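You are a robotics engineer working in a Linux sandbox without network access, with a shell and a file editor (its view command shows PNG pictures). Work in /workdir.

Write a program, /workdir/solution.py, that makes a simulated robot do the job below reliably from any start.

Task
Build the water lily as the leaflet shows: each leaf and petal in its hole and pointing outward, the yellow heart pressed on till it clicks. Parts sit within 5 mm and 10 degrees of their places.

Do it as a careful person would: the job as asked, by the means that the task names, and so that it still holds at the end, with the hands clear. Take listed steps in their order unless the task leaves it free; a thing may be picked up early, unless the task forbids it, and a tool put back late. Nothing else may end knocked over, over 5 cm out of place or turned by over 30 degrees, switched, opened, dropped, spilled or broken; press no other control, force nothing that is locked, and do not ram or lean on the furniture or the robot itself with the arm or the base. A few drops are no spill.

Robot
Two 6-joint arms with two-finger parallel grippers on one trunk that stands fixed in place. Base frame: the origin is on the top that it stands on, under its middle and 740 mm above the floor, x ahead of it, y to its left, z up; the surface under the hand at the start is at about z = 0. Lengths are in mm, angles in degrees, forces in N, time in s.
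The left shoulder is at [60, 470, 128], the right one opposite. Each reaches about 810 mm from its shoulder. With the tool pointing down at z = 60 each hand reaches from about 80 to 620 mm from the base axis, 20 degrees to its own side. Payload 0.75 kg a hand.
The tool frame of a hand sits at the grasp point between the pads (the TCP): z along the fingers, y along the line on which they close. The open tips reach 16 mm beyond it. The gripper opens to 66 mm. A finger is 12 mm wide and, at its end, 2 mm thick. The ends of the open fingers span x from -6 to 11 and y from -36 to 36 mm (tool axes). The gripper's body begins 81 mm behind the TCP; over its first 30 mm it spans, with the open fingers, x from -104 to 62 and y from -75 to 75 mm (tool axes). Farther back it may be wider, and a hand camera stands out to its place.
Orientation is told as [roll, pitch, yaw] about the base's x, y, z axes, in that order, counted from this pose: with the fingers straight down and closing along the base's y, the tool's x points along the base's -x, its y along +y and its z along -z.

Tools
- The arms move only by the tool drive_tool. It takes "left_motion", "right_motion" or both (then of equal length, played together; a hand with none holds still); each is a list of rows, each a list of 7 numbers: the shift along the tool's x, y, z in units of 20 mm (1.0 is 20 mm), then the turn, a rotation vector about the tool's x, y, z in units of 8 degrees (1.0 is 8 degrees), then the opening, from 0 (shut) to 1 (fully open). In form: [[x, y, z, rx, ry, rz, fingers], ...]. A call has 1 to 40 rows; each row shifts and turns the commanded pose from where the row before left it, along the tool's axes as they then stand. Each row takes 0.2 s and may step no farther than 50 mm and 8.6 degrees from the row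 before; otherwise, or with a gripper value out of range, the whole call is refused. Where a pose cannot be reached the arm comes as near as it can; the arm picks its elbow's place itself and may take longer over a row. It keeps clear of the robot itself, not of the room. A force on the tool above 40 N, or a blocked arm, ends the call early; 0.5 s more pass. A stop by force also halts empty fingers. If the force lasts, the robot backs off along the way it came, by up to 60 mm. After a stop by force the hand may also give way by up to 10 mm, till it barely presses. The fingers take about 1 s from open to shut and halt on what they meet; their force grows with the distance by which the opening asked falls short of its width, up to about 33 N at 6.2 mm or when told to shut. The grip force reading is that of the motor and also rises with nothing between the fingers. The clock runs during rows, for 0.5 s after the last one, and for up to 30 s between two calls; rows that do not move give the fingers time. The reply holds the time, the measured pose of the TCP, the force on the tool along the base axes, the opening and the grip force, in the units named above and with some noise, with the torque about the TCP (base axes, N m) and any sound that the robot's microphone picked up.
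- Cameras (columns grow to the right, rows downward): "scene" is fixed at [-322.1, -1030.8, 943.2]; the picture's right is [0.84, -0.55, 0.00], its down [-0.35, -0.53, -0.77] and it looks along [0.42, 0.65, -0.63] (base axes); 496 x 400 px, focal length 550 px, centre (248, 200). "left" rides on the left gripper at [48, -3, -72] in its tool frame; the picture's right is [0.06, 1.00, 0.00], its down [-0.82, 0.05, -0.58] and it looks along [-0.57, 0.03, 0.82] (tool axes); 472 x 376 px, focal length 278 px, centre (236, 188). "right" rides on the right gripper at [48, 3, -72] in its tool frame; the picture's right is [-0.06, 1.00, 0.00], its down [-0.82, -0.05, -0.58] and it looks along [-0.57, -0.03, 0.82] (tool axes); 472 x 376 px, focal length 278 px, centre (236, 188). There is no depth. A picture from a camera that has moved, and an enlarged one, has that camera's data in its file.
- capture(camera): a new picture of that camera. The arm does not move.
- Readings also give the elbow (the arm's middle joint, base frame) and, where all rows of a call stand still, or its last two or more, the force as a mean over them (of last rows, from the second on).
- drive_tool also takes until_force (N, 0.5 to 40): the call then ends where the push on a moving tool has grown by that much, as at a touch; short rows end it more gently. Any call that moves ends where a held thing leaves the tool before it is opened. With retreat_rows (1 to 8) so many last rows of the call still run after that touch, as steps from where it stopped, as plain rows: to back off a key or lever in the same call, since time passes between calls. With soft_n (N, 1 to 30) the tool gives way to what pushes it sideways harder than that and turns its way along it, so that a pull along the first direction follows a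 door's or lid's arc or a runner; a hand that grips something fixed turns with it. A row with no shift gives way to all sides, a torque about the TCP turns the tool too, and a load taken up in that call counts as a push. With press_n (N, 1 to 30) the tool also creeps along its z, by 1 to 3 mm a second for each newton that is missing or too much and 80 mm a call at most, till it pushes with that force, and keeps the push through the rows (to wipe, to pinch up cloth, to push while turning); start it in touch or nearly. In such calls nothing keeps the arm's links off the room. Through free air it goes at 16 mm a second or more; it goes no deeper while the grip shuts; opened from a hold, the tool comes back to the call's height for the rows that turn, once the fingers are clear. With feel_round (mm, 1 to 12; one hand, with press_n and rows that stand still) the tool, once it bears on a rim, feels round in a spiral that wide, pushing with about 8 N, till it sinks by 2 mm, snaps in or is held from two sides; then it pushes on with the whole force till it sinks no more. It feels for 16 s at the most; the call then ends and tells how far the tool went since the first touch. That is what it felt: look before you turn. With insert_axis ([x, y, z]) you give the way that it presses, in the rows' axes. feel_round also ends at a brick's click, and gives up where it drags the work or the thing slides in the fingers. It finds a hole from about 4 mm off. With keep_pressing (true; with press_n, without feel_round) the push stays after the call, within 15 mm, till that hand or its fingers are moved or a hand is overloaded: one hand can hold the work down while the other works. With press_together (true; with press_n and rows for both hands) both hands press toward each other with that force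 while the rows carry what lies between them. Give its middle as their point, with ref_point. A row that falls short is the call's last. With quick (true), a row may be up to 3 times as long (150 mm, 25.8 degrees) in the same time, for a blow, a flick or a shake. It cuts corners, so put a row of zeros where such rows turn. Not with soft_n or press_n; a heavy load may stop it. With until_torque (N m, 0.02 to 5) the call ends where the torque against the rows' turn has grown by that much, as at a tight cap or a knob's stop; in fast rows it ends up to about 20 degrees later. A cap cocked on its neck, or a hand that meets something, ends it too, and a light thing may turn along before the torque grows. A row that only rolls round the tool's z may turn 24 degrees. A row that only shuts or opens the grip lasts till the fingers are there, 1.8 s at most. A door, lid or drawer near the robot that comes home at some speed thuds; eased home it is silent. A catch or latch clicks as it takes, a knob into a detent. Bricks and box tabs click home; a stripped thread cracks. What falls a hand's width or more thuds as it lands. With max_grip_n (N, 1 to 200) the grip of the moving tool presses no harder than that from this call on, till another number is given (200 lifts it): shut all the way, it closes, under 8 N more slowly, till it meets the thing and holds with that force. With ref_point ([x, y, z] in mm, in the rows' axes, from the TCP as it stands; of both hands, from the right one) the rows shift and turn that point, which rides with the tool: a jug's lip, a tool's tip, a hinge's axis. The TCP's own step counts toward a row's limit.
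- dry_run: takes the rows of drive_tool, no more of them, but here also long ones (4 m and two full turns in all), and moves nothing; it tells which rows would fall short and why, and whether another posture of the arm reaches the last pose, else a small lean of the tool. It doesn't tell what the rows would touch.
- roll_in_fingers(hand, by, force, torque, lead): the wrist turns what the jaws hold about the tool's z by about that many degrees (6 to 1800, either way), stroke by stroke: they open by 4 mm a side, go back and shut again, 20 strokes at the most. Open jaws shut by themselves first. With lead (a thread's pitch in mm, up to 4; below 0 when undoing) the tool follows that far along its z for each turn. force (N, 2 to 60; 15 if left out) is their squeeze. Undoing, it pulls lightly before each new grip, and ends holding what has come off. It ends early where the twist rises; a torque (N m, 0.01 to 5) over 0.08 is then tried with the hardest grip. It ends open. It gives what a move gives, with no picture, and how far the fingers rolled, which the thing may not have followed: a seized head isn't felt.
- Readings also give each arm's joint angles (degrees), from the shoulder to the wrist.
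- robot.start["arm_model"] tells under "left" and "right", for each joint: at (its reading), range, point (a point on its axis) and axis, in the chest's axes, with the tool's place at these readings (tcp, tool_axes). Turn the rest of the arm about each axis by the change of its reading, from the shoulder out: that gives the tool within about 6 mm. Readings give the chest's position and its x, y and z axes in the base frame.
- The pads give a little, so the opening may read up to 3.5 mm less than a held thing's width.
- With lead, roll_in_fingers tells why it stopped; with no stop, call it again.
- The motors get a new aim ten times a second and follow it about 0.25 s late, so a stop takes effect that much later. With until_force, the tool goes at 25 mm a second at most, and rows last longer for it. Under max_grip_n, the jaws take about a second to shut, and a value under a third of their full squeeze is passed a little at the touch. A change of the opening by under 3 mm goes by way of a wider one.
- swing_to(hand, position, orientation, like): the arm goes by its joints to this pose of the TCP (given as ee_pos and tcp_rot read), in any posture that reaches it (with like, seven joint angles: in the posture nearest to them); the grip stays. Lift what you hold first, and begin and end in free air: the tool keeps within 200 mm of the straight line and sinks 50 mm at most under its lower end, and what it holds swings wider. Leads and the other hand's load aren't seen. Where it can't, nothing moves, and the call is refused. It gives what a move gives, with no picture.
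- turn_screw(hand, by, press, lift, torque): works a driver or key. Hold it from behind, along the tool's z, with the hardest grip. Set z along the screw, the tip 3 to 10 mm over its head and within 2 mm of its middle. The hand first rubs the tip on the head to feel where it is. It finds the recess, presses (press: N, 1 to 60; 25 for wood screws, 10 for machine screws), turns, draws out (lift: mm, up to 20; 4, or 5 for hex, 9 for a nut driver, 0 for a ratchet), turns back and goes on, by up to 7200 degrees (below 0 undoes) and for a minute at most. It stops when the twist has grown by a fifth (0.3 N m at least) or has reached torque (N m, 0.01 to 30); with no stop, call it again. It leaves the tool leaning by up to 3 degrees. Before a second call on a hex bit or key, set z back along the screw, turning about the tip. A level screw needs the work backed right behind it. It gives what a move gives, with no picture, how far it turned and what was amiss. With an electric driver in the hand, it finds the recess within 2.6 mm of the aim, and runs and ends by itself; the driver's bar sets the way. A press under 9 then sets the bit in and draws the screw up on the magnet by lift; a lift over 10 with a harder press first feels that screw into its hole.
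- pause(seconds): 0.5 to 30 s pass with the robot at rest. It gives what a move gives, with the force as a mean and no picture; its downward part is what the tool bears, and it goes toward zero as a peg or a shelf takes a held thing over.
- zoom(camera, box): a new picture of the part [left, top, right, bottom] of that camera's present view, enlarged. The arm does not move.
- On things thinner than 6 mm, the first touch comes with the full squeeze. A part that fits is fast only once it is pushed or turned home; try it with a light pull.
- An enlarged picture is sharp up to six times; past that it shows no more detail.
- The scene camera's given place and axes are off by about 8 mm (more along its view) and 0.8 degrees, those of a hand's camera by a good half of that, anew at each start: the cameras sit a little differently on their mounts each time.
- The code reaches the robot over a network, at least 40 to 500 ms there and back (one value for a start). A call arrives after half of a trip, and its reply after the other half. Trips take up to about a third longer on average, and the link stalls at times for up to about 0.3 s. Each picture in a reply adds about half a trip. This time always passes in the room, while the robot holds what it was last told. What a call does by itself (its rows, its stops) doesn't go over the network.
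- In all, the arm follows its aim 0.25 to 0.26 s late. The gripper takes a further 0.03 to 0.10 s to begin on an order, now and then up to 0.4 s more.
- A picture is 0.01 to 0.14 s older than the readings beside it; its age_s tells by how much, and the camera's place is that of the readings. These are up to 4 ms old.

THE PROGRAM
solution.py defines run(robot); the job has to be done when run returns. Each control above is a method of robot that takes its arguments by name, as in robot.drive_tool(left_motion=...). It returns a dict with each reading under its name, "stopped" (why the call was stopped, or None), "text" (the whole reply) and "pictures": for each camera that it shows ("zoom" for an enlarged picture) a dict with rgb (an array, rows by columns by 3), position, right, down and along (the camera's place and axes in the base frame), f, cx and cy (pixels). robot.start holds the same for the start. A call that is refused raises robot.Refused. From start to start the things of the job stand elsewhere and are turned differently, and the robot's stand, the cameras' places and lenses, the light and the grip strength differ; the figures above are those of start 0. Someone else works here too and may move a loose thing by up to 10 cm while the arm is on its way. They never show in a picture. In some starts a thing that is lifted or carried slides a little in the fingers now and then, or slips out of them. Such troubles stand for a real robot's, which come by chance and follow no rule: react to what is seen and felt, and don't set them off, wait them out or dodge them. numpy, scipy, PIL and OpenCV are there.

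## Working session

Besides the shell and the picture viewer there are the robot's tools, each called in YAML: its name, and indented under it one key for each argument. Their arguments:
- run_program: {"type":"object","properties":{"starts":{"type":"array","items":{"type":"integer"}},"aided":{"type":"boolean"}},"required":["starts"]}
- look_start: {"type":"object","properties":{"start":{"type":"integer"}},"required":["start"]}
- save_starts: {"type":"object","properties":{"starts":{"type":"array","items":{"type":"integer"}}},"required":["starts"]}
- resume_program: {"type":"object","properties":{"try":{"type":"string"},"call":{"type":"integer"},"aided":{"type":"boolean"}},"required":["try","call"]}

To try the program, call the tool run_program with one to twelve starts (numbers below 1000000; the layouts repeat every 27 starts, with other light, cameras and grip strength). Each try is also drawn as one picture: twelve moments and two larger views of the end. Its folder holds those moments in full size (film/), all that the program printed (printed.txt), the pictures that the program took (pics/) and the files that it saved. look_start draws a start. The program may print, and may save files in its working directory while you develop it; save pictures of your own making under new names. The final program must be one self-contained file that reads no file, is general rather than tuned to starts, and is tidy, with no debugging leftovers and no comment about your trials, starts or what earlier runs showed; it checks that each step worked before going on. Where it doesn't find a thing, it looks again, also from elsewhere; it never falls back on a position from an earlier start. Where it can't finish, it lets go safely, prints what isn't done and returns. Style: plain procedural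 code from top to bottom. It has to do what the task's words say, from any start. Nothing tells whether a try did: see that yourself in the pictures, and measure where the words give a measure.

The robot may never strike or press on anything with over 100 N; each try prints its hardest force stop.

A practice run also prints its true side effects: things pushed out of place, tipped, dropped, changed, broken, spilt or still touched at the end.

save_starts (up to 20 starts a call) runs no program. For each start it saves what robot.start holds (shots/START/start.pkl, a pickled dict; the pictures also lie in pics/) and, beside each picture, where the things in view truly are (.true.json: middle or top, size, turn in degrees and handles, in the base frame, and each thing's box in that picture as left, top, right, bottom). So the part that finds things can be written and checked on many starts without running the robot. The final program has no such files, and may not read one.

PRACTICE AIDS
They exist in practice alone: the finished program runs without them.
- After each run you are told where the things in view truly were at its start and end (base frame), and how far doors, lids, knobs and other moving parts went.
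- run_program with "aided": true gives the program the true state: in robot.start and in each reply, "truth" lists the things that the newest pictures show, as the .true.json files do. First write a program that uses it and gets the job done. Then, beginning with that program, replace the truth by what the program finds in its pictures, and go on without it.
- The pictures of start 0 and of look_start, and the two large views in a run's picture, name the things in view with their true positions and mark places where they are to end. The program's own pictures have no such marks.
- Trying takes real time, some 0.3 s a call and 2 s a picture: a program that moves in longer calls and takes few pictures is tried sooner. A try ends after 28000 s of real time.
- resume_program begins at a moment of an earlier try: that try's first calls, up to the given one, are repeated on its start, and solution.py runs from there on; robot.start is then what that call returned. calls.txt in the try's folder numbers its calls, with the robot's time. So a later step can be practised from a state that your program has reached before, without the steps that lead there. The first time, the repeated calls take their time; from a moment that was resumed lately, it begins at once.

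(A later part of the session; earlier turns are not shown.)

run_program:
  starts: [0,3,6,8,10,11,12,14,17,19,25,26]

```text
start 0: the program ran to its end; ended at 2994 s after 1369 calls; force stops 0; side effects: none; picture: runs/012_start0/film.png
truly, at the start (base frame, mm): lily pad middle [367.0, -130.0, 23.0], turned -56.0 degrees; lily leaf middle [259.0, -464.0, 24.0], turned 11.0 degrees; lily leaf middle [429.0, -357.0, 13.0], turned 37.0 degrees; large petal middle [424.0, 17.0, 18.0], turned 125.0 degrees; large petal middle [314.0, 169.0, 11.0], turned -31.0 degrees; large petal middle [298.0, 281.0, 11.0], turned -84.0 degrees; large petal middle [146.0, 200.0, 3.0], turned -63.0 degrees; large petal middle [339.0, 434.0, 3.0], turned -40.0 degrees; small petal middle [209.0, -54.0, 4.0], turned -24.0 degrees; small petal middle [346.0, -545.0, 4.0], turned 41.0 degrees; small petal middle [221.0, -351.0, 8.0], turned -53.0 degrees; small petal middle [485.0, -268.0, 4.0], turned -39.0 degrees; small petal middle [220.0, -570.0, 4.0], turned 88.0 degrees; lily heart middle [426.0, 282.0, 26.0], turned -146.0 degrees; petal board middle [350.0, 170.0, 12.0], turned -85.0 degrees; leaf board middle [345.0, -395.0, 12.0], turned -90.0 degrees
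truly, at the end (base frame, mm): lily pad middle [368.0, -128.0, 23.0], turned -55.0 degrees; lily leaf middle [293.0, -182.0, 20.0], turned 125.0 degrees; lily leaf middle [462.0, -129.0, 20.0], turned -91.0 degrees; lily leaf middle [398.0, -40.0, 20.0], turned -19.0 degrees; large petal middle [293.0, -128.0, 28.0], turned 89.0 degrees; large petal middle [430.0, -85.0, 28.0], turned -55.0 degrees; large petal middle [429.0, -173.0, 28.0], turned -127.0 degrees; large petal middle [346.0, -57.0, 28.0], turned 17.0 degrees; large petal middle [344.0, -200.0, 28.0], turned 161.0 degrees; small petal middle [381.0, -90.0, 48.0], turned -18.0 degrees; small petal middle [380.0, -167.0, 48.0], turned -163.0 degrees; small petal middle [336.0, -104.0, 48.0], turned 54.0 degrees; small petal middle [410.0, -129.0, 48.0], turned -91.0 degrees; small petal middle [335.0, -152.0, 48.0], turned 125.0 degrees; lily heart middle [368.0, -128.0, 51.0], turned -47.0 degrees; leaf board middle [345.0, -395.0, 12.0], turned -90.0 degrees
Not done: [] True

start 3: the program ran to its end; ended at 2558 s after 1199 calls; force stops 0; side effects: none; picture: runs/012_start3/film.png
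truly, at the start (base frame, mm): lily pad middle [414.0, 31.0, 23.0], turned 85.0 degrees; lily leaf middle [261.0, 76.0, 5.0], turned -31.0 degrees; lily leaf middle [291.0, -181.0, 13.0], turned -177.0 degrees; lily leaf middle [112.0, -285.0, 5.0], turned -99.0 degrees; large petal middle [263.0, 503.0, 8.0], turned 68.0 degrees; large petal middle [156.0, 200.0, 3.0], turned 92.0 degrees; large petal middle [452.0, 321.0, 11.0], turned 177.0 degrees; large petal middle [420.0, 511.0, 8.0], turned 36.0 degrees; large petal middle [117.0, 288.0, 3.0], turned 72.0 degrees; small petal middle [320.0, 173.0, 4.0], turned -62.0 degrees; small petal middle [200.0, -212.0, 12.0], turned -179.0 degrees; small petal middle [277.0, -374.0, 4.0], turned 105.0 degrees; small petal middle [448.0, -134.0, 8.0], turned 123.0 degrees; small petal middle [163.0, -51.0, 4.0], turned 67.0 degrees; lily heart middle [305.0, 380.0, 26.0], turned 41.0 degrees; leaf board middle [345.0, -195.0, 12.0], turned -90.0 degrees
truly, at the end (base frame, mm): lily pad middle [414.0, 32.0, 23.0], turned 85.0 degrees; lily leaf middle [334.0, -16.0, 20.0], turned 121.0 degrees; lily leaf middle [344.0, 93.0, 20.0], turned 49.0 degrees; lily leaf middle [507.0, 22.0, 21.0], turned -97.0 degrees; large petal middle [479.0, 70.0, 28.0], turned -59.0 degrees; large petal middle [340.0, 39.0, 28.0], turned 85.0 degrees; large petal middle [398.0, 105.0, 28.0], turned 13.0 degrees; large petal middle [471.0, -18.0, 28.0], turned -131.0 degrees; large petal middle [384.0, -37.0, 28.0], turned 157.0 degrees; small petal middle [455.0, 28.0, 48.0], turned -95.0 degrees; small petal middle [384.0, 58.0, 48.0], turned 49.0 degrees; small petal middle [424.0, -8.0, 48.0], turned -167.0 degrees; small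 petal middle [431.0, 69.0, 48.0], turned -23.0 degrees; small petal middle [379.0, 11.0, 48.0], turned 121.0 degrees; lily heart middle [414.0, 32.0, 51.0], turned 111.0 degrees; petal board middle [354.0, 382.0, 12.0], turned -89.0 degrees
Not done: [] True

start 6: the program crashed; ended at 537 s after 240 calls; force stops 0; side effects: none; picture: runs/012_start6/film.png
truly, at the start (base frame, mm): lily pad middle [379.0, 45.0, 23.0], turned 95.0 degrees; lily leaf middle [354.0, -245.0, 13.0], turned 102.0 degrees; lily leaf middle [440.0, -375.0, 9.0], turned 157.0 degrees; lily leaf middle [511.0, -173.0, 12.0], turned 164.0 degrees; large petal middle [178.0, 324.0, 3.0], turned 170.0 degrees; large petal middle [165.0, 57.0, 3.0], turned 171.0 degrees; large petal middle [142.0, 163.0, 3.0], turned 107.0 degrees; large petal middle [444.0, 396.0, 11.0], turned -105.0 degrees; large petal middle [219.0, 453.0, 3.0], turned 93.0 degrees; small petal middle [170.0, -306.0, 4.0], turned 131.0 degrees; small petal middle [280.0, -397.0, 12.0], turned -74.0 degrees; small petal middle [311.0, -441.0, 4.0], turned -115.0 degrees; small petal middle [247.0, -2.0, 4.0], turned -61.0 degrees; small petal middle [199.0, -106.0, 4.0], turned 121.0 degrees; lily heart middle [417.0, 184.0, 18.0], turned -7.0 degrees; leaf board middle [345.0, -245.0, 12.0], turned -90.0 degrees
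truly, at the end (base frame, mm): lily pad middle [379.0, 45.0, 23.0], turned 95.0 degrees; lily leaf middle [471.0, 53.0, 20.0], turned -85.0 degrees; lily leaf middle [308.0, -16.0, 20.0], turned 131.0 degrees; lily leaf middle [256.0, 101.0, 5.0], turned -89.0 degrees; large petal middle [178.0, 324.0, 3.0], turned 170.0 degrees; large petal middle [165.0, 57.0, 3.0], turned 171.0 degrees; large petal middle [142.0, 163.0, 3.0], turned 107.0 degrees; large petal middle [444.0, 396.0, 11.0], turned -105.0 degrees; large petal middle [219.0, 453.0, 3.0], turned 93.0 degrees; small petal middle [170.0, -306.0, 4.0], turned 131.0 degrees; small petal middle [280.0, -397.0, 12.0], turned -74.0 degrees; small petal middle [311.0, -441.0, 4.0], turned -115.0 degrees; small petal middle [247.0, -2.0, 4.0], turned -61.0 degrees; small petal middle [199.0, -106.0, 4.0], turned 121.0 degrees; lily heart middle [417.0, 184.0, 18.0], turned -7.0 degrees; petal board middle [373.0, 339.0, 12.0], turned -91.0 degrees
Traceback (most recent call last):
  File "solution.py", line 1679, in run
    try: _run(_Spy(robot))
         ~~~~^^^^^^^^^^^^^
  File "solution.py", line 1645, in run
    park(job, arm)
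    ~~~~^^^^^^^^^^
  File "solution.py", line 819, in park
    travel(job, arm, PARKED)
    ~~~~~~^^^^^^^^^^^^^^^^^^
  File "solution.py", line 787, in travel
    follow(job, arm, np.vstack([spaced(arm, leg, stride) for leg, stride in legs if abs(leg[0] - leg[-1]).max() > 1] + [goal]))
    ~~~~~~^^^^^^^^^^^^^^^^^^^^^^^^^^^^^^^^^^^^^^^^^^^^^^^^^^^^^^^^^^^^^^^^^^^^^^^^^^^^^^^^^^^^^^^^^^^^^^^^^^^^^^^^^^^^^^^^^^^^^
  File "solution.py", line 751, in follow
    play(job, arm, path - sag + arm.trim + ways * friction)
    ~~~~^^^^^^^^^^^^^^^^^^^^^^^^^^^^^^^^^^^^^^^^^^^^^^^^^^^
  File "solution.py", line 742, in play
    raise Setback(f"the {arm.name} arm {reply['stopped'] or 'fell short'}")
<run_path>.Setback: the right arm fell short

start 8: the program ran to its end; ended at 1459 s after 660 calls; force stops 0; side effects: none; picture: runs/012_start8/film.png
truly, at the start (base frame, mm): lily pad middle [317.0, 117.0, 23.0], turned -3.0 degrees; lily leaf middle [170.0, -287.0, 8.0], turned -40.0 degrees; lily leaf middle [92.0, -190.0, 5.0], turned -132.0 degrees; lily leaf middle [359.0, -167.0, 20.0], turned 90.0 degrees; large petal middle [309.0, 481.0, 8.0], turned -9.0 degrees; large petal middle [78.0, 338.0, 3.0], turned 2.0 degrees; large petal middle [385.0, 257.0, 9.0], turned 112.0 degrees; large petal middle [281.0, 360.0, 11.0], turned 164.0 degrees; large petal middle [401.0, 518.0, 8.0], turned -36.0 degrees; small petal middle [176.0, -137.0, 20.0], turned 71.0 degrees; small petal middle [194.0, -21.0, 4.0], turned -162.0 degrees; small petal middle [450.0, -203.0, 4.0], turned -95.0 degrees; small petal middle [273.0, -127.0, 12.0], turned -173.0 degrees; small petal middle [212.0, -215.0, 21.0], turned 164.0 degrees; lily heart middle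 [228.0, 436.0, 26.0], turned -55.0 degrees; leaf board middle [295.0, -195.0, 12.0], turned -90.0 degrees
truly, at the end (base frame, mm): lily pad middle [320.0, 113.0, 23.0], turned -3.0 degrees; lily leaf middle [269.0, 191.0, 20.0], turned 33.0 degrees; lily leaf middle [379.0, 184.0, 20.0], turned -39.0 degrees; lily leaf middle [314.0, 20.0, 20.0], turned 177.0 degrees; large petal middle [392.0, 131.0, 28.0], turned -75.0 degrees; large petal middle [272.0, 54.0, 28.0], turned 141.0 degrees; large petal middle [250.0, 140.0, 28.0], turned 69.0 degrees; large petal middle [360.0, 49.0, 28.0], turned -147.0 degrees; large petal middle [324.0, 188.0, 28.0], turned -3.0 degrees; small petal middle [297.0, 147.0, 48.0], turned 33.0 degrees; small petal middle [280.0, 102.0, 48.0], turned 104.0 degrees; small petal middle [317.0, 71.0, 48.0], turned 177.0 degrees; small petal middle [358.0, 98.0, 48.0], turned -111.0 degrees; small petal middle [346.0, 144.0, 48.0], turned -39.0 degrees; lily heart middle [320.0, 113.0, 51.0], turned -178.0 degrees; petal board middle [306.0, 379.0, 12.0], turned -90.0 degrees
Not done: [] True

start 10: the program ran to its end; ended at 1499 s after 614 calls; force stops 0; side effects: none; picture: runs/012_start10/film.png
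truly, at the start (base frame, mm): lily pad middle [364.0, 159.0, 23.0], turned 151.0 degrees; lily leaf middle [177.0, -47.0, 5.0], turned 17.0 degrees; lily leaf middle [214.0, -371.0, 5.0], turned 107.0 degrees; lily leaf middle [304.0, -93.0, 13.0], turned -109.0 degrees; large petal middle [457.0, 402.0, 8.0], turned -53.0 degrees; large petal middle [317.0, 611.0, 3.0], turned -54.0 degrees; large petal middle [457.0, 496.0, 8.0], turned -65.0 degrees; large petal middle [196.0, 184.0, 3.0], turned -161.0 degrees; large petal middle [218.0, 362.0, 17.0], turned 91.0 degrees; small petal middle [207.0, -203.0, 4.0], turned -166.0 degrees; small petal middle [220.0, 53.0, 4.0], turned -176.0 degrees; small petal middle [443.0, -317.0, 4.0], turned -175.0 degrees; small petal middle [467.0, -76.0, 9.0], turned -80.0 degrees; small petal middle [290.0, -276.0, 8.0], turned 28.0 degrees; lily heart middle [189.0, 290.0, 18.0], turned 124.0 degrees; leaf board middle [345.0, -145.0, 12.0], turned -90.0 degrees
truly, at the end (base frame, mm): lily pad middle [365.0, 158.0, 23.0], turned 151.0 degrees; lily leaf middle [411.0, 239.0, 20.0], turned -29.0 degrees; lily leaf middle [376.0, 66.0, 20.0], turned -173.0 degrees; lily leaf middle [280.0, 120.0, 20.0], turned 115.0 degrees; large petal middle [328.0, 93.0, 28.0], turned 151.0 degrees; large petal middle [416.0, 103.0, 28.0], turned -137.0 degrees; large petal middle [291.0, 173.0, 28.0], turned 79.0 degrees; large petal middle [356.0, 233.0, 28.0], turned 7.0 degrees; small petal middle [207.0, -203.0, 4.0], turned -166.0 degrees; small petal middle [220.0, 53.0, 4.0], turned -176.0 degrees; small petal middle [443.0, -317.0, 4.0], turned -175.0 degrees; small petal middle [467.0, -76.0, 9.0], turned -80.0 degrees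; small petal middle [290.0, -276.0, 8.0], turned 28.0 degrees; lily heart middle [189.0, 290.0, 18.0], turned 124.0 degrees; petal board middle [353.0, 410.0, 12.0], turned -89.0 degrees; leaf board middle [345.0, -145.0, 12.0], turned -90.0 degrees
Not done: ['large petal', 'small petal', 'small petal', 'small petal', 'small petal', 'small petal', 'heart'] False

start 11: the program ran to its end; ended at 2379 s after 1108 calls; force stops 0; side effects: none; picture: runs/012_start11/film.png
truly, at the start (base frame, mm): lily pad middle [334.0, 41.0, 23.0], turned -67.0 degrees; lily leaf middle [90.0, 90.0, 5.0], turned 76.0 degrees; lily leaf middle [251.0, -348.0, 10.0], turned -175.0 degrees; lily leaf middle [455.0, -303.0, 16.0], turned 115.0 degrees; large petal middle [187.0, 240.0, 3.0], turned 2.0 degrees; large petal middle [270.0, 347.0, 11.0], turned -107.0 degrees; large petal middle [379.0, 197.0, 3.0], turned 94.0 degrees; large petal middle [4.0, 303.0, 3.0], turned 108.0 degrees; large petal middle [378.0, 319.0, 31.0], turned -78.0 degrees; small petal middle [176.0, -83.0, 4.0], turned -95.0 degrees; small petal middle [331.0, -454.0, 4.0], turned 156.0 degrees; small petal middle [141.0, 28.0, 4.0], turned 41.0 degrees; small petal middle [175.0, -198.0, 8.0], turned -23.0 degrees; small petal middle [380.0, -129.0, 8.0], turned -152.0 degrees; lily heart middle [262.0, 192.0, 18.0], turned -122.0 degrees; leaf board middle [295.0, -245.0, 12.0], turned -90.0 degrees
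truly, at the end (base frame, mm): lily pad middle [336.0, 43.0, 23.0], turned -67.0 degrees; lily leaf middle [384.0, 123.0, 20.0], turned -31.0 degrees; lily leaf middle [251.0, 6.0, 20.0], turned 113.0 degrees; lily leaf middle [427.0, 22.0, 20.0], turned -103.0 degrees; large petal middle [329.0, 118.0, 28.0], turned 5.0 degrees; large petal middle [263.0, 59.0, 28.0], turned 77.0 degrees; large petal middle [386.0, -14.0, 28.0], turned -139.0 degrees; large petal middle [405.0, 73.0, 28.0], turned -67.0 degrees; large petal middle [298.0, -22.0, 28.0], turned 149.0 degrees; small petal middle [309.0, 73.0, 48.0], turned 41.0 degrees; small petal middle [357.0, 78.0, 48.0], turned -31.0 degrees; small petal middle [340.0, 2.0, 48.0], turned -175.0 degrees; small petal middle [298.0, 27.0, 48.0], turned 114.0 degrees; small petal middle [376.0, 34.0, 48.0], turned -103.0 degrees; lily heart middle [336.0, 43.0, 51.0], turned -88.0 degrees; petal board middle [320.0, 348.0, 12.0], turned -79.0 degrees
Not done: [] True

start 12: the program ran to its end; ended at 2058 s after 867 calls; force stops 0; side effects: none; picture: runs/012_start12/film.png
truly, at the start (base frame, mm): lily pad middle [393.0, 59.0, 23.0], turned 147.0 degrees; lily leaf middle [342.0, -92.0, 20.0], turned -90.0 degrees; lily leaf middle [180.0, -174.0, 5.0], turned 129.0 degrees; lily leaf middle [429.0, -167.0, 13.0], turned 39.0 degrees; large petal middle [467.0, 469.0, 21.0], turned 81.0 degrees; large petal middle [171.0, 288.0, 3.0], turned -75.0 degrees; large petal middle [478.0, 351.0, 8.0], turned -99.0 degrees; large petal middle [153.0, 179.0, 3.0], turned -150.0 degrees; small petal middle [250.0, 23.0, 4.0], turned -38.0 degrees; small petal middle [225.0, 129.0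, 4.0], turned 45.0 degrees; small petal middle [368.0, -333.0, 20.0], turned -94.0 degrees; small petal middle [322.0, -322.0, 9.0], turned 177.0 degrees; lily heart middle [187.0, -70.0, 18.0], turned 68.0 degrees; leaf board middle [345.0, -195.0, 12.0], turned -90.0 degrees; lily leaflet middle [617.0, 92.0, 133.0], turned -89.0 degrees; petal board middle [360.0, 392.0, 12.0], turned -86.0 degrees
truly, at the end (base frame, mm): lily pad middle [394.0, 57.0, 23.0], turned 147.0 degrees; lily leaf middle [307.0, 24.0, 20.0], turned 111.0 degrees; lily leaf middle [445.0, 135.0, 20.0], turned -33.0 degrees; lily leaf middle [399.0, -36.0, 20.0], turned -177.0 degrees; large petal middle [353.0, -6.0, 28.0], turned 147.0 degrees; large petal middle [442.0, -1.0, 28.0], turned -141.0 degrees; large petal middle [322.0, 77.0, 28.0], turned 75.0 degrees; large petal middle [464.0, 84.0, 28.0], turned -69.0 degrees; large petal middle [391.0, 132.0, 28.0], turned 3.0 degrees; small petal middle [356.0, 42.0, 48.0], turned 111.0 degrees; small petal middle [396.0, 16.0, 48.0], turned -177.0 degrees; small petal middle [368.0, 89.0, 48.0], turned 39.0 degrees; small petal middle [434.0, 47.0, 48.0], turned -104.0 degrees; small petal middle [417.0, 91.0, 48.0], turned -33.0 degrees; lily heart middle [394.0, 57.0, 51.0], turned -29.0 degrees; petal board middle [360.0, 392.0, 12.0], turned -86.0 degrees
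Not done: [] True

start 14: the program ran to its end; ended at 3113 s after 1240 calls; force stops 0; side effects: none; picture: runs/012_start14/film.png
truly, at the start (base frame, mm): lily pad middle [172.0, 245.0, 23.0], turned 1.0 degrees; lily leaf middle [466.0, -16.0, 9.0], turned -98.0 degrees; lily leaf middle [397.0, -291.0, 5.0], turned 68.0 degrees; lily leaf middle [150.0, -62.0, 5.0], turned 17.0 degrees; large petal middle [301.0, 253.0, 3.0], turned 23.0 degrees; large petal middle [409.0, 303.0, 3.0], turned 86.0 degrees; large petal middle [436.0, 398.0, 11.0], turned -178.0 degrees; large petal middle [428.0, 637.0, 3.0], turned -138.0 degrees; small petal middle [395.0, -114.0, 22.0], turned 98.0 degrees; small petal middle [185.0, 59.0, 4.0], turned 14.0 degrees; small petal middle [243.0, 124.0, 4.0], turned -72.0 degrees; small petal middle [349.0, 59.0, 4.0], turned 41.0 degrees; small petal middle [501.0, -78.0, 4.0], turned -98.0 degrees; lily heart middle [393.0, 186.0, 18.0], turned 75.0 degrees; leaf board middle [345.0, -95.0, 12.0], turned -90.0 degrees; petal board middle [345.0, 475.0, 12.0], turned -90.0 degrees
truly, at the end (base frame, mm): lily pad middle [174.0, 250.0, 23.0], turned 1.0 degrees; lily leaf middle [118.0, 324.0, 20.0], turned 37.0 degrees; lily leaf middle [176.0, 157.0, 20.0], turned -179.0 degrees; lily leaf middle [227.0, 327.0, 20.0], turned -35.0 degrees; large petal middle [245.0, 275.0, 28.0], turned -71.0 degrees; large petal middle [131.0, 188.0, 28.0], turned 145.0 degrees; large petal middle [102.0, 271.0, 28.0], turned 73.0 degrees; large petal middle [172.0, 325.0, 28.0], turned 1.0 degrees; large petal middle [220.0, 190.0, 28.0], turned -143.0 degrees; small petal middle [149.0, 282.0,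 48.0], turned 38.0 degrees; small petal middle [197.0, 284.0, 48.0], turned -34.0 degrees; small petal middle [213.0, 238.0, 48.0], turned -107.0 degrees; small petal middle [135.0, 236.0, 48.0], turned 109.0 degrees; small petal middle [175.0, 209.0, 48.0], turned -179.0 degrees; lily heart middle [174.0, 250.0, 51.0], turned -58.0 degrees; petal board middle [345.0, 475.0, 12.0], turned -90.0 degrees
Not done: [] True

start 17: the program ran to its end; ended at 2708 s after 1163 calls; force stops 0; side effects: none; picture: runs/012_start17/film.png
truly, at the start (base frame, mm): lily pad middle [359.0, 210.0, 23.0], turned -90.0 degrees; lily leaf middle [192.0, 217.0, 5.0], turned 158.0 degrees; lily leaf middle [169.0, -70.0, 5.0], turned 5.0 degrees; lily leaf middle [339.0, -274.0, 5.0], turned -87.0 degrees; large petal middle [129.0, 595.0, 3.0], turned 118.0 degrees; large petal middle [231.0, 524.0, 11.0], turned -16.0 degrees; large petal middle [553.0, 548.0, 3.0], turned -39.0 degrees; large petal middle [344.0, 563.0, 11.0], turned -56.0 degrees; large petal middle [200.0, 403.0, 3.0], turned -10.0 degrees; small petal middle [495.0, -115.0, 4.0], turned -135.0 degrees; small petal middle [468.0, 39.0, 4.0], turned 56.0 degrees; small petal middle [269.0, -273.0, 4.0], turned -113.0 degrees; small petal middle [178.0, -210.0, 4.0], turned 135.0 degrees; lily heart middle [476.0, 233.0, 18.0], turned 45.0 degrees; leaf board middle [345.0, -95.0, 12.0], turned -90.0 degrees; lily leaflet middle [615.0, 230.0, 133.0], turned -88.0 degrees
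truly, at the end (base frame, mm): lily pad middle [363.0, 207.0, 23.0], turned -90.0 degrees; lily leaf middle [270.0, 208.0, 20.0], turned 90.0 degrees; lily leaf middle [439.0, 261.0, 20.0], turned -54.0 degrees; lily leaf middle [438.0, 152.0, 20.0], turned -126.0 degrees; large petal middle [303.0, 252.0, 28.0], turned 54.0 degrees; large petal middle [386.0, 136.0, 28.0], turned -162.0 degrees; large petal middle [387.0, 279.0, 28.0], turned -18.0 degrees; large petal middle [439.0, 206.0, 28.0], turned -90.0 degrees; large petal middle [302.0, 163.0, 28.0], turned 126.0 degrees; small petal middle [351.0, 246.0, 48.0], turned 18.0 degrees; small petal middle [397.0, 231.0, 48.0], turned -54.0 degrees; small petal middle [396.0, 183.0, 48.0], turned -126.0 degrees; small petal middle [351.0, 168.0, 48.0], turned 162.0 degrees; small petal middle [323.0, 207.0, 48.0], turned 89.0 degrees; lily heart middle [363.0, 207.0, 51.0], turned -15.0 degrees; petal board middle [345.0, 475.0, 12.0], turned -90.0 degrees
Not done: [] True

start 19: the program ran to its end; ended at 3160 s after 1297 calls; force stops 0; side effects: none; picture: runs/012_start19/film.png
truly, at the start (base frame, mm): lily pad middle [339.0, 81.0, 23.0], turned -170.0 degrees; lily leaf middle [321.0, -80.0, 8.0], turned 173.0 degrees; lily leaf middle [409.0, -159.0, 13.0], turned 15.0 degrees; lily leaf middle [168.0, -125.0, 5.0], turned 163.0 degrees; large petal middle [328.0, 326.0, 11.0], turned -154.0 degrees; large petal middle [247.0, 242.0, 8.0], turned -163.0 degrees; large petal middle [398.0, 466.0, 11.0], turned -111.0 degrees; large petal middle [497.0, 293.0, 14.0], turned 133.0 degrees; small petal middle [202.0, -3.0, 4.0], turned 0.0 degrees; small petal middle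 [442.0, -256.0, 8.0], turned 92.0 degrees; small petal middle [183.0, 36.0, 4.0], turned 117.0 degrees; small petal middle [293.0, -334.0, 9.0], turned -177.0 degrees; small petal middle [337.0, -244.0, 12.0], turned -135.0 degrees; lily heart middle [168.0, 147.0, 18.0], turned -120.0 degrees; leaf board middle [345.0, -195.0, 12.0], turned -90.0 degrees; lily leaflet middle [587.0, 38.0, 133.0], turned -90.0 degrees
truly, at the end (base frame, mm): lily pad middle [338.0, 84.0, 23.0], turned -171.0 degrees; lily leaf middle [296.0, 1.0, 20.0], turned 153.0 degrees; lily leaf middle [323.0, 176.0, 20.0], turned 9.0 degrees; lily leaf middle [404.0, 18.0, 20.0], turned -135.0 degrees; large petal middle [350.0, 10.0, 28.0], turned -171.0 degrees; large petal middle [285.0, 137.0, 28.0], turned 45.0 degrees; large petal middle [412.0, 72.0, 28.0], turned -99.0 degrees; large petal middle [271.0, 49.0, 28.0], turned 117.0 degrees; large petal middle [372.0, 151.0, 28.0], turned -27.0 degrees; small petal middle [320.0, 47.0, 48.0], turned 153.0 degrees; small petal middle [331.0, 124.0, 48.0], turned 9.0 degrees; small petal middle [374.0, 103.0, 48.0], turned -63.0 degrees; small petal middle [367.0, 55.0, 48.0], turned -135.0 degrees; small petal middle [298.0, 90.0, 48.0], turned 82.0 degrees; lily heart middle [338.0, 84.0, 51.0], turned 33.0 degrees; petal board middle [345.0, 375.0, 12.0], turned -90.0 degrees
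Not done: [] True

start 25: the program ran to its end; ended at 3723 s after 1559 calls; force stops 0; side effects: none; picture: runs/012_start25/film.png
truly, at the start (base frame, mm): lily pad middle [388.0, 10.0, 23.0], turned -79.0 degrees; lily leaf middle [162.0, -228.0, 5.0], turned -133.0 degrees; lily leaf middle [502.0, -240.0, 5.0], turned -7.0 degrees; lily leaf middle [208.0, -220.0, 16.0], turned -81.0 degrees; large petal middle [141.0, 85.0, 3.0], turned 146.0 degrees; large petal middle [270.0, 396.0, 8.0], turned -58.0 degrees; large petal middle [21.0, 216.0, 3.0], turned 83.0 degrees; large petal middle [294.0, 194.0, 11.0], turned 0.0 degrees; large petal middle [467.0, 392.0, 8.0], turned -94.0 degrees; small petal middle [208.0, -122.0, 4.0], turned 88.0 degrees; small petal middle [456.0, -133.0, 4.0], turned -91.0 degrees; small petal middle [454.0, -316.0, 9.0], turned -80.0 degrees; small petal middle [256.0, -507.0, 4.0], turned 152.0 degrees; lily heart middle [239.0, 86.0, 18.0], turned -75.0 degrees; petal board middle [345.0, 275.0, 12.0], turned -90.0 degrees; leaf board middle [345.0, -295.0, 12.0], turned -90.0 degrees
truly, at the end (base frame, mm): lily pad middle [388.0, 10.0, 23.0], turned -79.0 degrees; lily leaf middle [296.0, -8.0, 20.0], turned 101.0 degrees; lily leaf middle [451.0, 78.0, 20.0], turned -43.0 degrees; lily leaf middle [110.0, -109.0, 16.0], turned -19.0 degrees; large petal middle [142.0, 82.0, 3.0], turned 146.0 degrees; large petal middle [270.0, 396.0, 8.0], turned -58.0 degrees; large petal middle [21.0, 216.0, 3.0], turned 83.0 degrees; large petal middle [294.0, 194.0, 11.0], turned 0.0 degrees; large petal middle [453.0, 381.0, 17.0], turned -126.0 degrees; small petal middle [208.0, -122.0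, 4.0], turned 88.0 degrees; small petal middle [199.0, -398.0, 4.0], turned 90.0 degrees; small petal middle [454.0, -316.0, 9.0], turned -80.0 degrees; small petal middle [256.0, -507.0, 4.0], turned 152.0 degrees; lily heart middle [239.0, 87.0, 18.0], turned -75.0 degrees; leaf board middle [345.0, -295.0, 12.0], turned -90.0 degrees; petal board middle [345.0, 275.0, 12.0], turned -90.0 degrees
Not done: ['leaf', 'large petal', 'large petal', 'large petal', 'large petal', 'large petal', 'small petal', 'small petal', 'small petal', 'small petal', 'small petal', 'heart'] False

start 26: the program ran to its end; ended at 1347 s after 630 calls; force stops 0; side effects: none; picture: runs/012_start26/film.png
truly, at the start (base frame, mm): lily pad middle [351.0, 87.0, 23.0], turned -83.0 degrees; lily leaf middle [300.0, -235.0, 13.0], turned 170.0 degrees; lily leaf middle [432.0, -169.0, 8.0], turned 89.0 degrees; lily leaf middle [542.0, -370.0, 5.0], turned 175.0 degrees; large petal middle [249.0, 458.0, 17.0], turned -177.0 degrees; large petal middle [499.0, 220.0, 3.0], turned -88.0 degrees; large petal middle [134.0, 324.0, 3.0], turned 9.0 degrees; large petal middle [302.0, 347.0, 11.0], turned -149.0 degrees; large petal middle [144.0, 199.0, 3.0], turned 39.0 degrees; small petal middle [182.0, -249.0, 4.0], turned 128.0 degrees; small petal middle [209.0, -329.0, 4.0], turned 68.0 degrees; small petal middle [212.0, -181.0, 14.0], turned -10.0 degrees; small petal middle [174.0, -61.0, 4.0], turned 146.0 degrees; small petal middle [425.0, -35.0, 4.0], turned -59.0 degrees; lily heart middle [332.0, 595.0, 12.0], turned -27.0 degrees; leaf board middle [345.0, -195.0, 12.0], turned -90.0 degrees
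truly, at the end (base frame, mm): lily pad middle [352.0, 88.0, 23.0], turned -83.0 degrees; lily leaf middle [433.0, 43.0, 20.0], turned -119.0 degrees; lily leaf middle [259.0, 77.0, 20.0], turned 97.0 degrees; lily leaf middle [420.0, 152.0, 20.0], turned -47.0 degrees; large petal middle [297.0, 37.0, 28.0], turned 133.0 degrees; large petal middle [286.0, 125.0, 28.0], turned 61.0 degrees; large petal middle [366.0, 162.0, 28.0], turned -11.0 degrees; large petal middle [383.0, 20.0, 28.0], turned -155.0 degrees; large petal middle [426.0, 97.0, 28.0], turned -83.0 degrees; small petal middle [335.0, 126.0, 48.0], turned 25.0 degrees; small petal middle [382.0, 116.0, 48.0], turned -47.0 degrees; small petal middle [387.0, 68.0, 48.0], turned -119.0 degrees; small petal middle [344.0, 48.0, 48.0], turned 169.0 degrees; small petal middle [311.0, 83.0, 48.0], turned 97.0 degrees; lily heart middle [352.0, 88.0, 51.0], turned 42.0 degrees; petal board middle [345.0, 375.0, 12.0], turned -90.0 degrees
Not done: [] True
```

```bash
cd /workdir; ls; ls runs | tail -20; wc -l src/*.py solution.py
```

```text
dev
pics
runs
shots
solution.py
src
start0
tmp
009_start127
009_start134
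010_start1
010_start2
010_start22
010_start23
011_start2
011_start23
012_start0
012_start10
012_start11
012_start12
012_start14
012_start17
012_start19
012_start25
012_start26
012_start3
012_start6
012_start8
    95 src/a_base.py
   224 src/b_models.py
   156 src/c_vision.py
   106 src/d_arm.py
   115 src/e_room.py
   133 src/f_motion.py
    85 src/g_look.py
    96 src/h_calib.py
   137 src/i_survey.py
   121 src/j_parts.py
   121 src/k_plan.py
   190 src/l_handle.py
    65 src/z_run.py
  1684 solution.py
  3328 total
```

```bash
cd /workdir; cat src/z_run.py src/l_handle.py
```

```text
# ---------------------------------------------------------------- the job

def next_move(job):
    """Does the next thing that the lily needs. Tells whether it was found finished."""
    kind = next((kind for kind, *_ in STEPS if open_seats(job, kind)), None)
    if "leaflet" not in job.fixtures:
        find_parts(job, map_table(job))
    elif kind is None:
        check_seats(job, range(len(SEATS)))
        return len(job.filled) == len(SEATS)
    elif any(arm.held for arm in job.arms):
        deliver(job, next(arm for arm in job.arms if arm.held))
    elif job.lost:
        find_lost(job, job.lost.pop())
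    elif not any(part.kind == kind for part in job.parts):
        find_pad(job)
        find_parts(job, survey(job, distance=350 - 30 * (job.setbacks % 4)))
        if open_seats(job, kind) and not any(part.kind == kind for part in job.parts):
            raise Setback(f"no {kind} is to be seen")
    else:
        plan = plan_pick(job, kind)
        trace(job, f"PICK {kind} {plan.arm.name} {plan.part.pose[:3, 3].round()} tilt {angle(plan.part.pose[:3, 2], UP):.0f} cost {plan.cost:.1f} lean {angle(plan.grasp[:3, 2], -UP):.0f} camera side {plan.grasp[1, 0]:.1f}")  #DBG
        pick(job, plan.arm, plan.part, plan.grasp)
    return False


def recover(job):
    """Gets the hands back into free air after a setback."""
    for arm in job.arms:
        part = arm.held
        if not holding(arm):
            if part:
                forget(job, part)
            let_go(job, arm)
        elif arm_gap([BLANKET], arm, arm.joints) < 0:
            go_straight(job, arm, shift(0, 0, STAND_OFF) @ tool_pose(arm), stride=8)
            travel(job, arm, reared(arm, arm.joints))
        anchor(job, arm)


def run(robot):
    job = Record(robot=robot, arms=[start_arm(robot, "left", (60, 470, 128)), start_arm(robot, "right", (60, -470, 128))],
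                 table=TABLE_CORE, fixtures={}, marks={}, sightings=[], misfit=0.0, parts=[], lost=[], filled=set(),
                 setbacks=0, heard="", clicked=False)
    upset = True
    for _ in range(200):
        count = len(job.filled)
        try:
            if upset:
                recover(job)
            upset = False
            if job.setbacks > 7 or next_move(job):
                break
        except (Setback, robot.Refused) as setback:
            print(f"Setback: {setback}.")
            upset, job.setbacks = True, job.setbacks + 1
            for arm in job.arms:
                arm.mishaps.append(arm.joints)
        if len(job.filled) > count:
            job.setbacks = 0
            for arm in job.arms:
                arm.mishaps = []
    for arm in job.arms:
        park(job, arm)
    print("Not done:", [SEATS[seat][0] for seat in range(len(SEATS)) if seat not in job.filled], job.clicked)
# ---------------------------------------------------------------- picking up and putting down

def refit(view, frame, edges, reach, slack):
    """Fits a thing that should be within reach (mm) of this pose."""
    points, tangents, weights = edges(moved(inverse(frame), view.camera[:3, 3]))
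    _, shifts = slide_over(view, moved(frame, points)[None], (tangents @ frame[:3, :3].T)[None], weights[None], 1, reach)
    return best_fit(fit_edges([view], start, edges, reaches, frame, slack) for start in (frame, shift(*shifts[0]) @ frame)
                    for reaches in ((4, 3, 3, 2, 2, 1, 1, 0.5, 0.5), (1.5, 1.5, 1, 1, 0.5, 0.5)))


def forget(job, part):
    job.parts = [other for other in job.parts if other is not part]
    job.lost.append(part)


def check_part(job, arm, part, reach, slack):
    """Updates a loose part's pose from a new picture."""
    view = without_loose(job, snap(job, arm, moved(part.pose, part_middle(part.kind)), 55), part)
    fit = refit(view, part.pose, part_edges(part.kind), reach, slack)
    trace(job, "check part", [view], fit, part_edges(part.kind), part.pose)  #DBG
    if fit.share < 0.42:
        forget(job, part)
        raise Setback(f"a {part.kind} is not seen where it was")
    part.pose = fit.pose


def check_hold(job, arm):
    """Measures how the part sits in the fingers, in which it may have slid. Gives the view."""
    part, tool = arm.held, tool_pose(arm)
    part.pose = tool @ arm.grasp
    if not holding(arm):
        raise Setback(f"a {part.kind} is not in the fingers")
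    view, pivot = snap(job, arm), tool @ shift(*FINGER_TIP)
    kept = refit(view, part.pose, part_edges(part.kind), 4, (0.6, 0.6, 0.6, *(0.7 + abs(arm.grasp[1, :3]))))
    slid = best_fit(refit(view, guess, part_edges(part.kind), 8, (3, 3, 3, *(1.5 + 5 * abs(arm.grasp[1, :3]))))
                    for guess in pivot @ pose(turn("y", (0, -10, 10, -22, 22))) @ inverse(pivot) @ part.pose)
    fit = slid if slid.share > kept.share + 0.06 else kept
    trace(job, "check hold" + " slid" * (fit is slid), [view], fit, part_edges(part.kind), part.pose)  #DBG
    if fit.share > 0.5:
        part.pose, arm.grasp = fit.pose, inverse(tool) @ fit.pose
    else:
        arm.fumbled = True
    return view


def holding(arm):
    return bool(arm.held) and -4.5 < arm.opening - held_width(arm.held.kind, inverse(arm.grasp)) < 5


def pick(job, arm, part, grasp):
    """Takes up a part, looking at it twice on the way down."""
    back = grasp @ shift(0, 0, -STAND_OFF)
    take_turn(job, arm)
    arm.grip = FULL_OPENING
    above, middle = reared(arm, joints_for(arm, part.pose @ back)), moved(part.pose, part_middle(part.kind))
    if angle(moved(inverse(tool_pose(arm, above) @ camera_mount(arm)), middle), UP) < 26:
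        travel(job, arm, above)
    elif not look_at(job, [arm], middle, 170, roll=above[5]):
        travel(job, arm, above)
    anchor(job, arm)
    check_part(job, arm, part, 10, (2, 2, 2, 1.5, 1.5, 1.5))
    arm.grip = held_width(part.kind, grasp) + 2 * FINGER_ROOM
    travel(job, arm, joints_for(arm, part.pose @ back))
    check_part(job, arm, part, 5, (1, 1, 1, 1, 1, 1))
    set_grip(job, arm, held_width(part.kind, grasp) + FINGER_ROOM)
    go_straight(job, arm, part.pose @ grasp, stride=6)
    settle(job, arm, part.pose @ grasp, FINGER_TIP, (0.9, 0.9, 1.0))
    held = inverse(tool_pose(arm)) @ part.pose
    trace(job, f"grasp miss {to_step(held @ grasp).round(1)}")  #DBG
    if length(moved(held @ grasp, FINGER_TIP) - FINGER_TIP) > 3.5:
        raise Setback(f"the fingers did not get round a {part.kind}")
    set_grip(job, arm, 0)
    arm.held, arm.grasp = part, shift(*(held @ grasp)[:3, 3] * [1, 0, 1]) @ inverse(grasp)
    arm.fumbled = False
    if not holding(arm):
        raise Setback(f"the fingers missed a {part.kind}")
    go_straight(job, arm, shift(0, 0, STAND_OFF) @ tool_pose(arm), stride=8)


def let_go(job, arm):
    """Opens the fingers a little and takes the hand up and away."""
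    if arm.held:
        set_grip(job, arm, max(held_width(arm.held.kind, inverse(arm.grasp)), arm.opening) + FINGER_ROOM)
        arm.held.pose, arm.held = tool_pose(arm) @ arm.grasp, None
    if arm_gap([BLANKET], arm, arm.joints) < 0:
        go_straight(job, arm, tool_pose(arm) @ shift(0, 0, -STAND_OFF), stride=8)
        travel(job, arm, reared(arm, arm.joints))


def lay_down(job, arm, place):
    """Puts the held part on the table, to take it up again in a better way."""
    part, tool = arm.held, place @ inverse(arm.grasp)
    travel(job, arm, joints_for(arm, shift(0, 0, STAND_OFF) @ tool))
    go_straight(job, arm, tool, stride=6)
    let_go(job, arm)
    forget(job, part)


# ---------------------------------------------------------------- seating a part

def check_pad(job, view, pad):
    """The pad's pose in a view from close by; None if it is not where it was."""
    view = without_loose(job, view)
    fit = refit(view, pad, pad_edges(job.filled), 6, (2, 2, 1, 0.3, 0.3, 0.7))
    trace(job, "check pad", [view], fit, pad_edges(job.filled), pad)  #DBG
    return pad if fit.amount < 8 else fit.pose if fit.share > 0.55 else None


def find_pad(job):
    """Finds the pad again with an empty hand."""
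    arm = look_at(job, job.arms, job.fixtures["pad"][:3, 3], 280)
    if not (arm and sight_fixture(job, snap(job, arm), ["pad"], job.fixtures["pad"], ANY_YAW, 110)
            or find_fixtures(job, survey(job), ["pad"], "leaf", 150, 15)):
        raise Setback("the pad is not to be seen")


def insert(job, arm, seat, frame):
    """Brings the held part over its seat and lowers it in; the heart is pressed till it clicks."""
    part, heart = arm.held, arm.held.kind == "heart"
    depth, foot = (PIN_TOP - TIER_TOP, np.zeros(3)) if heart else (PEG_LENGTH, -PEG_LENGTH * UP)
    travel(job, arm, reared(arm, joints_for(arm, shift(0, 0, 30) @ job.fixtures["pad"] @ frame @ inverse(arm.grasp))))
    pad = check_pad(job, check_hold(job, arm), job.fixtures["pad"])
    for offset in np.vstack([np.zeros((2, 3)), ring(1.6, 0, 4)]):
        if pad is not None and not arm.fumbled:
            go_straight(job, arm, shift(0, 0, depth + 6) @ pad @ frame @ inverse(arm.grasp), stride=8)
            pad = check_pad(job, check_hold(job, arm), pad)
        if pad is None:
            return find_pad(job)
        if arm.fumbled:
            break
        home, point = shift(*offset) @ pad @ frame @ inverse(arm.grasp), moved(arm.grasp, foot)
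        settle(job, arm, shift(0, 0, depth + 2.5) @ home, point, (0.45, 0.45, 1.2))
        job.heard = ""
        for aim, still_out in ((depth - 4, np.inf), (-1, depth - 3), (-7, depth - 5), (-16, 4), (-28, 4)):
            trace(job, f"peg at {(moved(tool_pose(arm), point) - moved(home, point)).round(1)}")  #DBG
            go_straight(job, arm, shift(0, 0, aim) @ home, stride=2.5)
            height = moved(tool_pose(arm), point)[2] - moved(home, point)[2]
            if height > still_out or ("snap" in job.heard if heart else height < 3):
                break
        trace(job, f"peg ends {(moved(tool_pose(arm), point) - moved(home, point)).round(1)} aim {aim} {job.heard}")  #DBG
        if height < (3 if heart else 6):
            job.clicked |= heart and "snap" in job.heard
            if aim < -1:
                follow(job, arm, arm.joints[None])
            let_go(job, arm)
            forget(job, part)
            job.filled.add(seat)
            return check_seats(job, [seat])
    arm.fumbled = True
    raise Setback(f"a {part.kind} did not go into its place")


def check_seats(job, seats):
    """Looks whether these parts sit in their places; one that is not seen there counts as lost."""
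    for _ in range(2):
        middle = moved(job.fixtures["pad"], np.mean([SEATED[seat][:3, 3] for seat in seats], 0) / 2)
        arm = look_at(job, job.arms, middle, 190 + 4 * len(seats))
        view = without_loose(job, snap(job, arm))
        pad = refit(view, job.fixtures["pad"], pad_edges(job.filled), 12, (5, 5, 5, 2, 2, 4))
        trace(job, "pad after", [view], pad, pad_edges(job.filled), job.fixtures["pad"])  #DBG
        if pad.share > 0.6:
            note_sighting(job, "pad", view, pad)
            break
        find_pad(job)
    for seat in seats:
        kind = SEATS[seat][0]
        fit = refit(view, pad.pose @ SEATED[seat], seated_edges(kind), 3, (0.5, 0.5, 3, 1.5, 1.5, 1.5))
        trace(job, f"seated {seat}", [view], fit, seated_edges(kind), pad.pose @ SEATED[seat])  #DBG
        if fit.share < 0.5 or not in_seat(seat, inverse(pad.pose) @ fit.pose):
            job.filled.remove(seat)
            forget(job, Record(kind=kind, pose=fit.pose))


def deliver(job, arm):
    """Seats the held part, or lays it down if it cannot well be seated the way it is held."""
    take_turn(job, arm)
    travel(job, arm, reared(arm, arm.joints))
    check_hold(job, arm)
    part, grasp = arm.held, inverse(arm.grasp)
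    options = seating(job, arm, part, grasp[None])
    best, cost = options.costs.argmin(), np.inf if arm.fumbled else options.costs.min()
    trace(job, f"deliver seat {options.seats[best]} cost {cost:.1f}")  #DBG
    if cost > RELAY_COST:
        relay = laying_down(job, arm, part, grasp, resting_places(job, part))
        if relay.cost + RELAY_COST < cost:
            trace(job, f"lay down {relay.cost:.1f} {relay.pose[:3, 3].round()}")  #DBG
            return lay_down(job, arm, relay.pose)
    if np.isinf(cost):
        raise Setback(f"there is no way to put down the {part.kind}")
    insert(job, arm, options.seats[best], options.frames[best])
```

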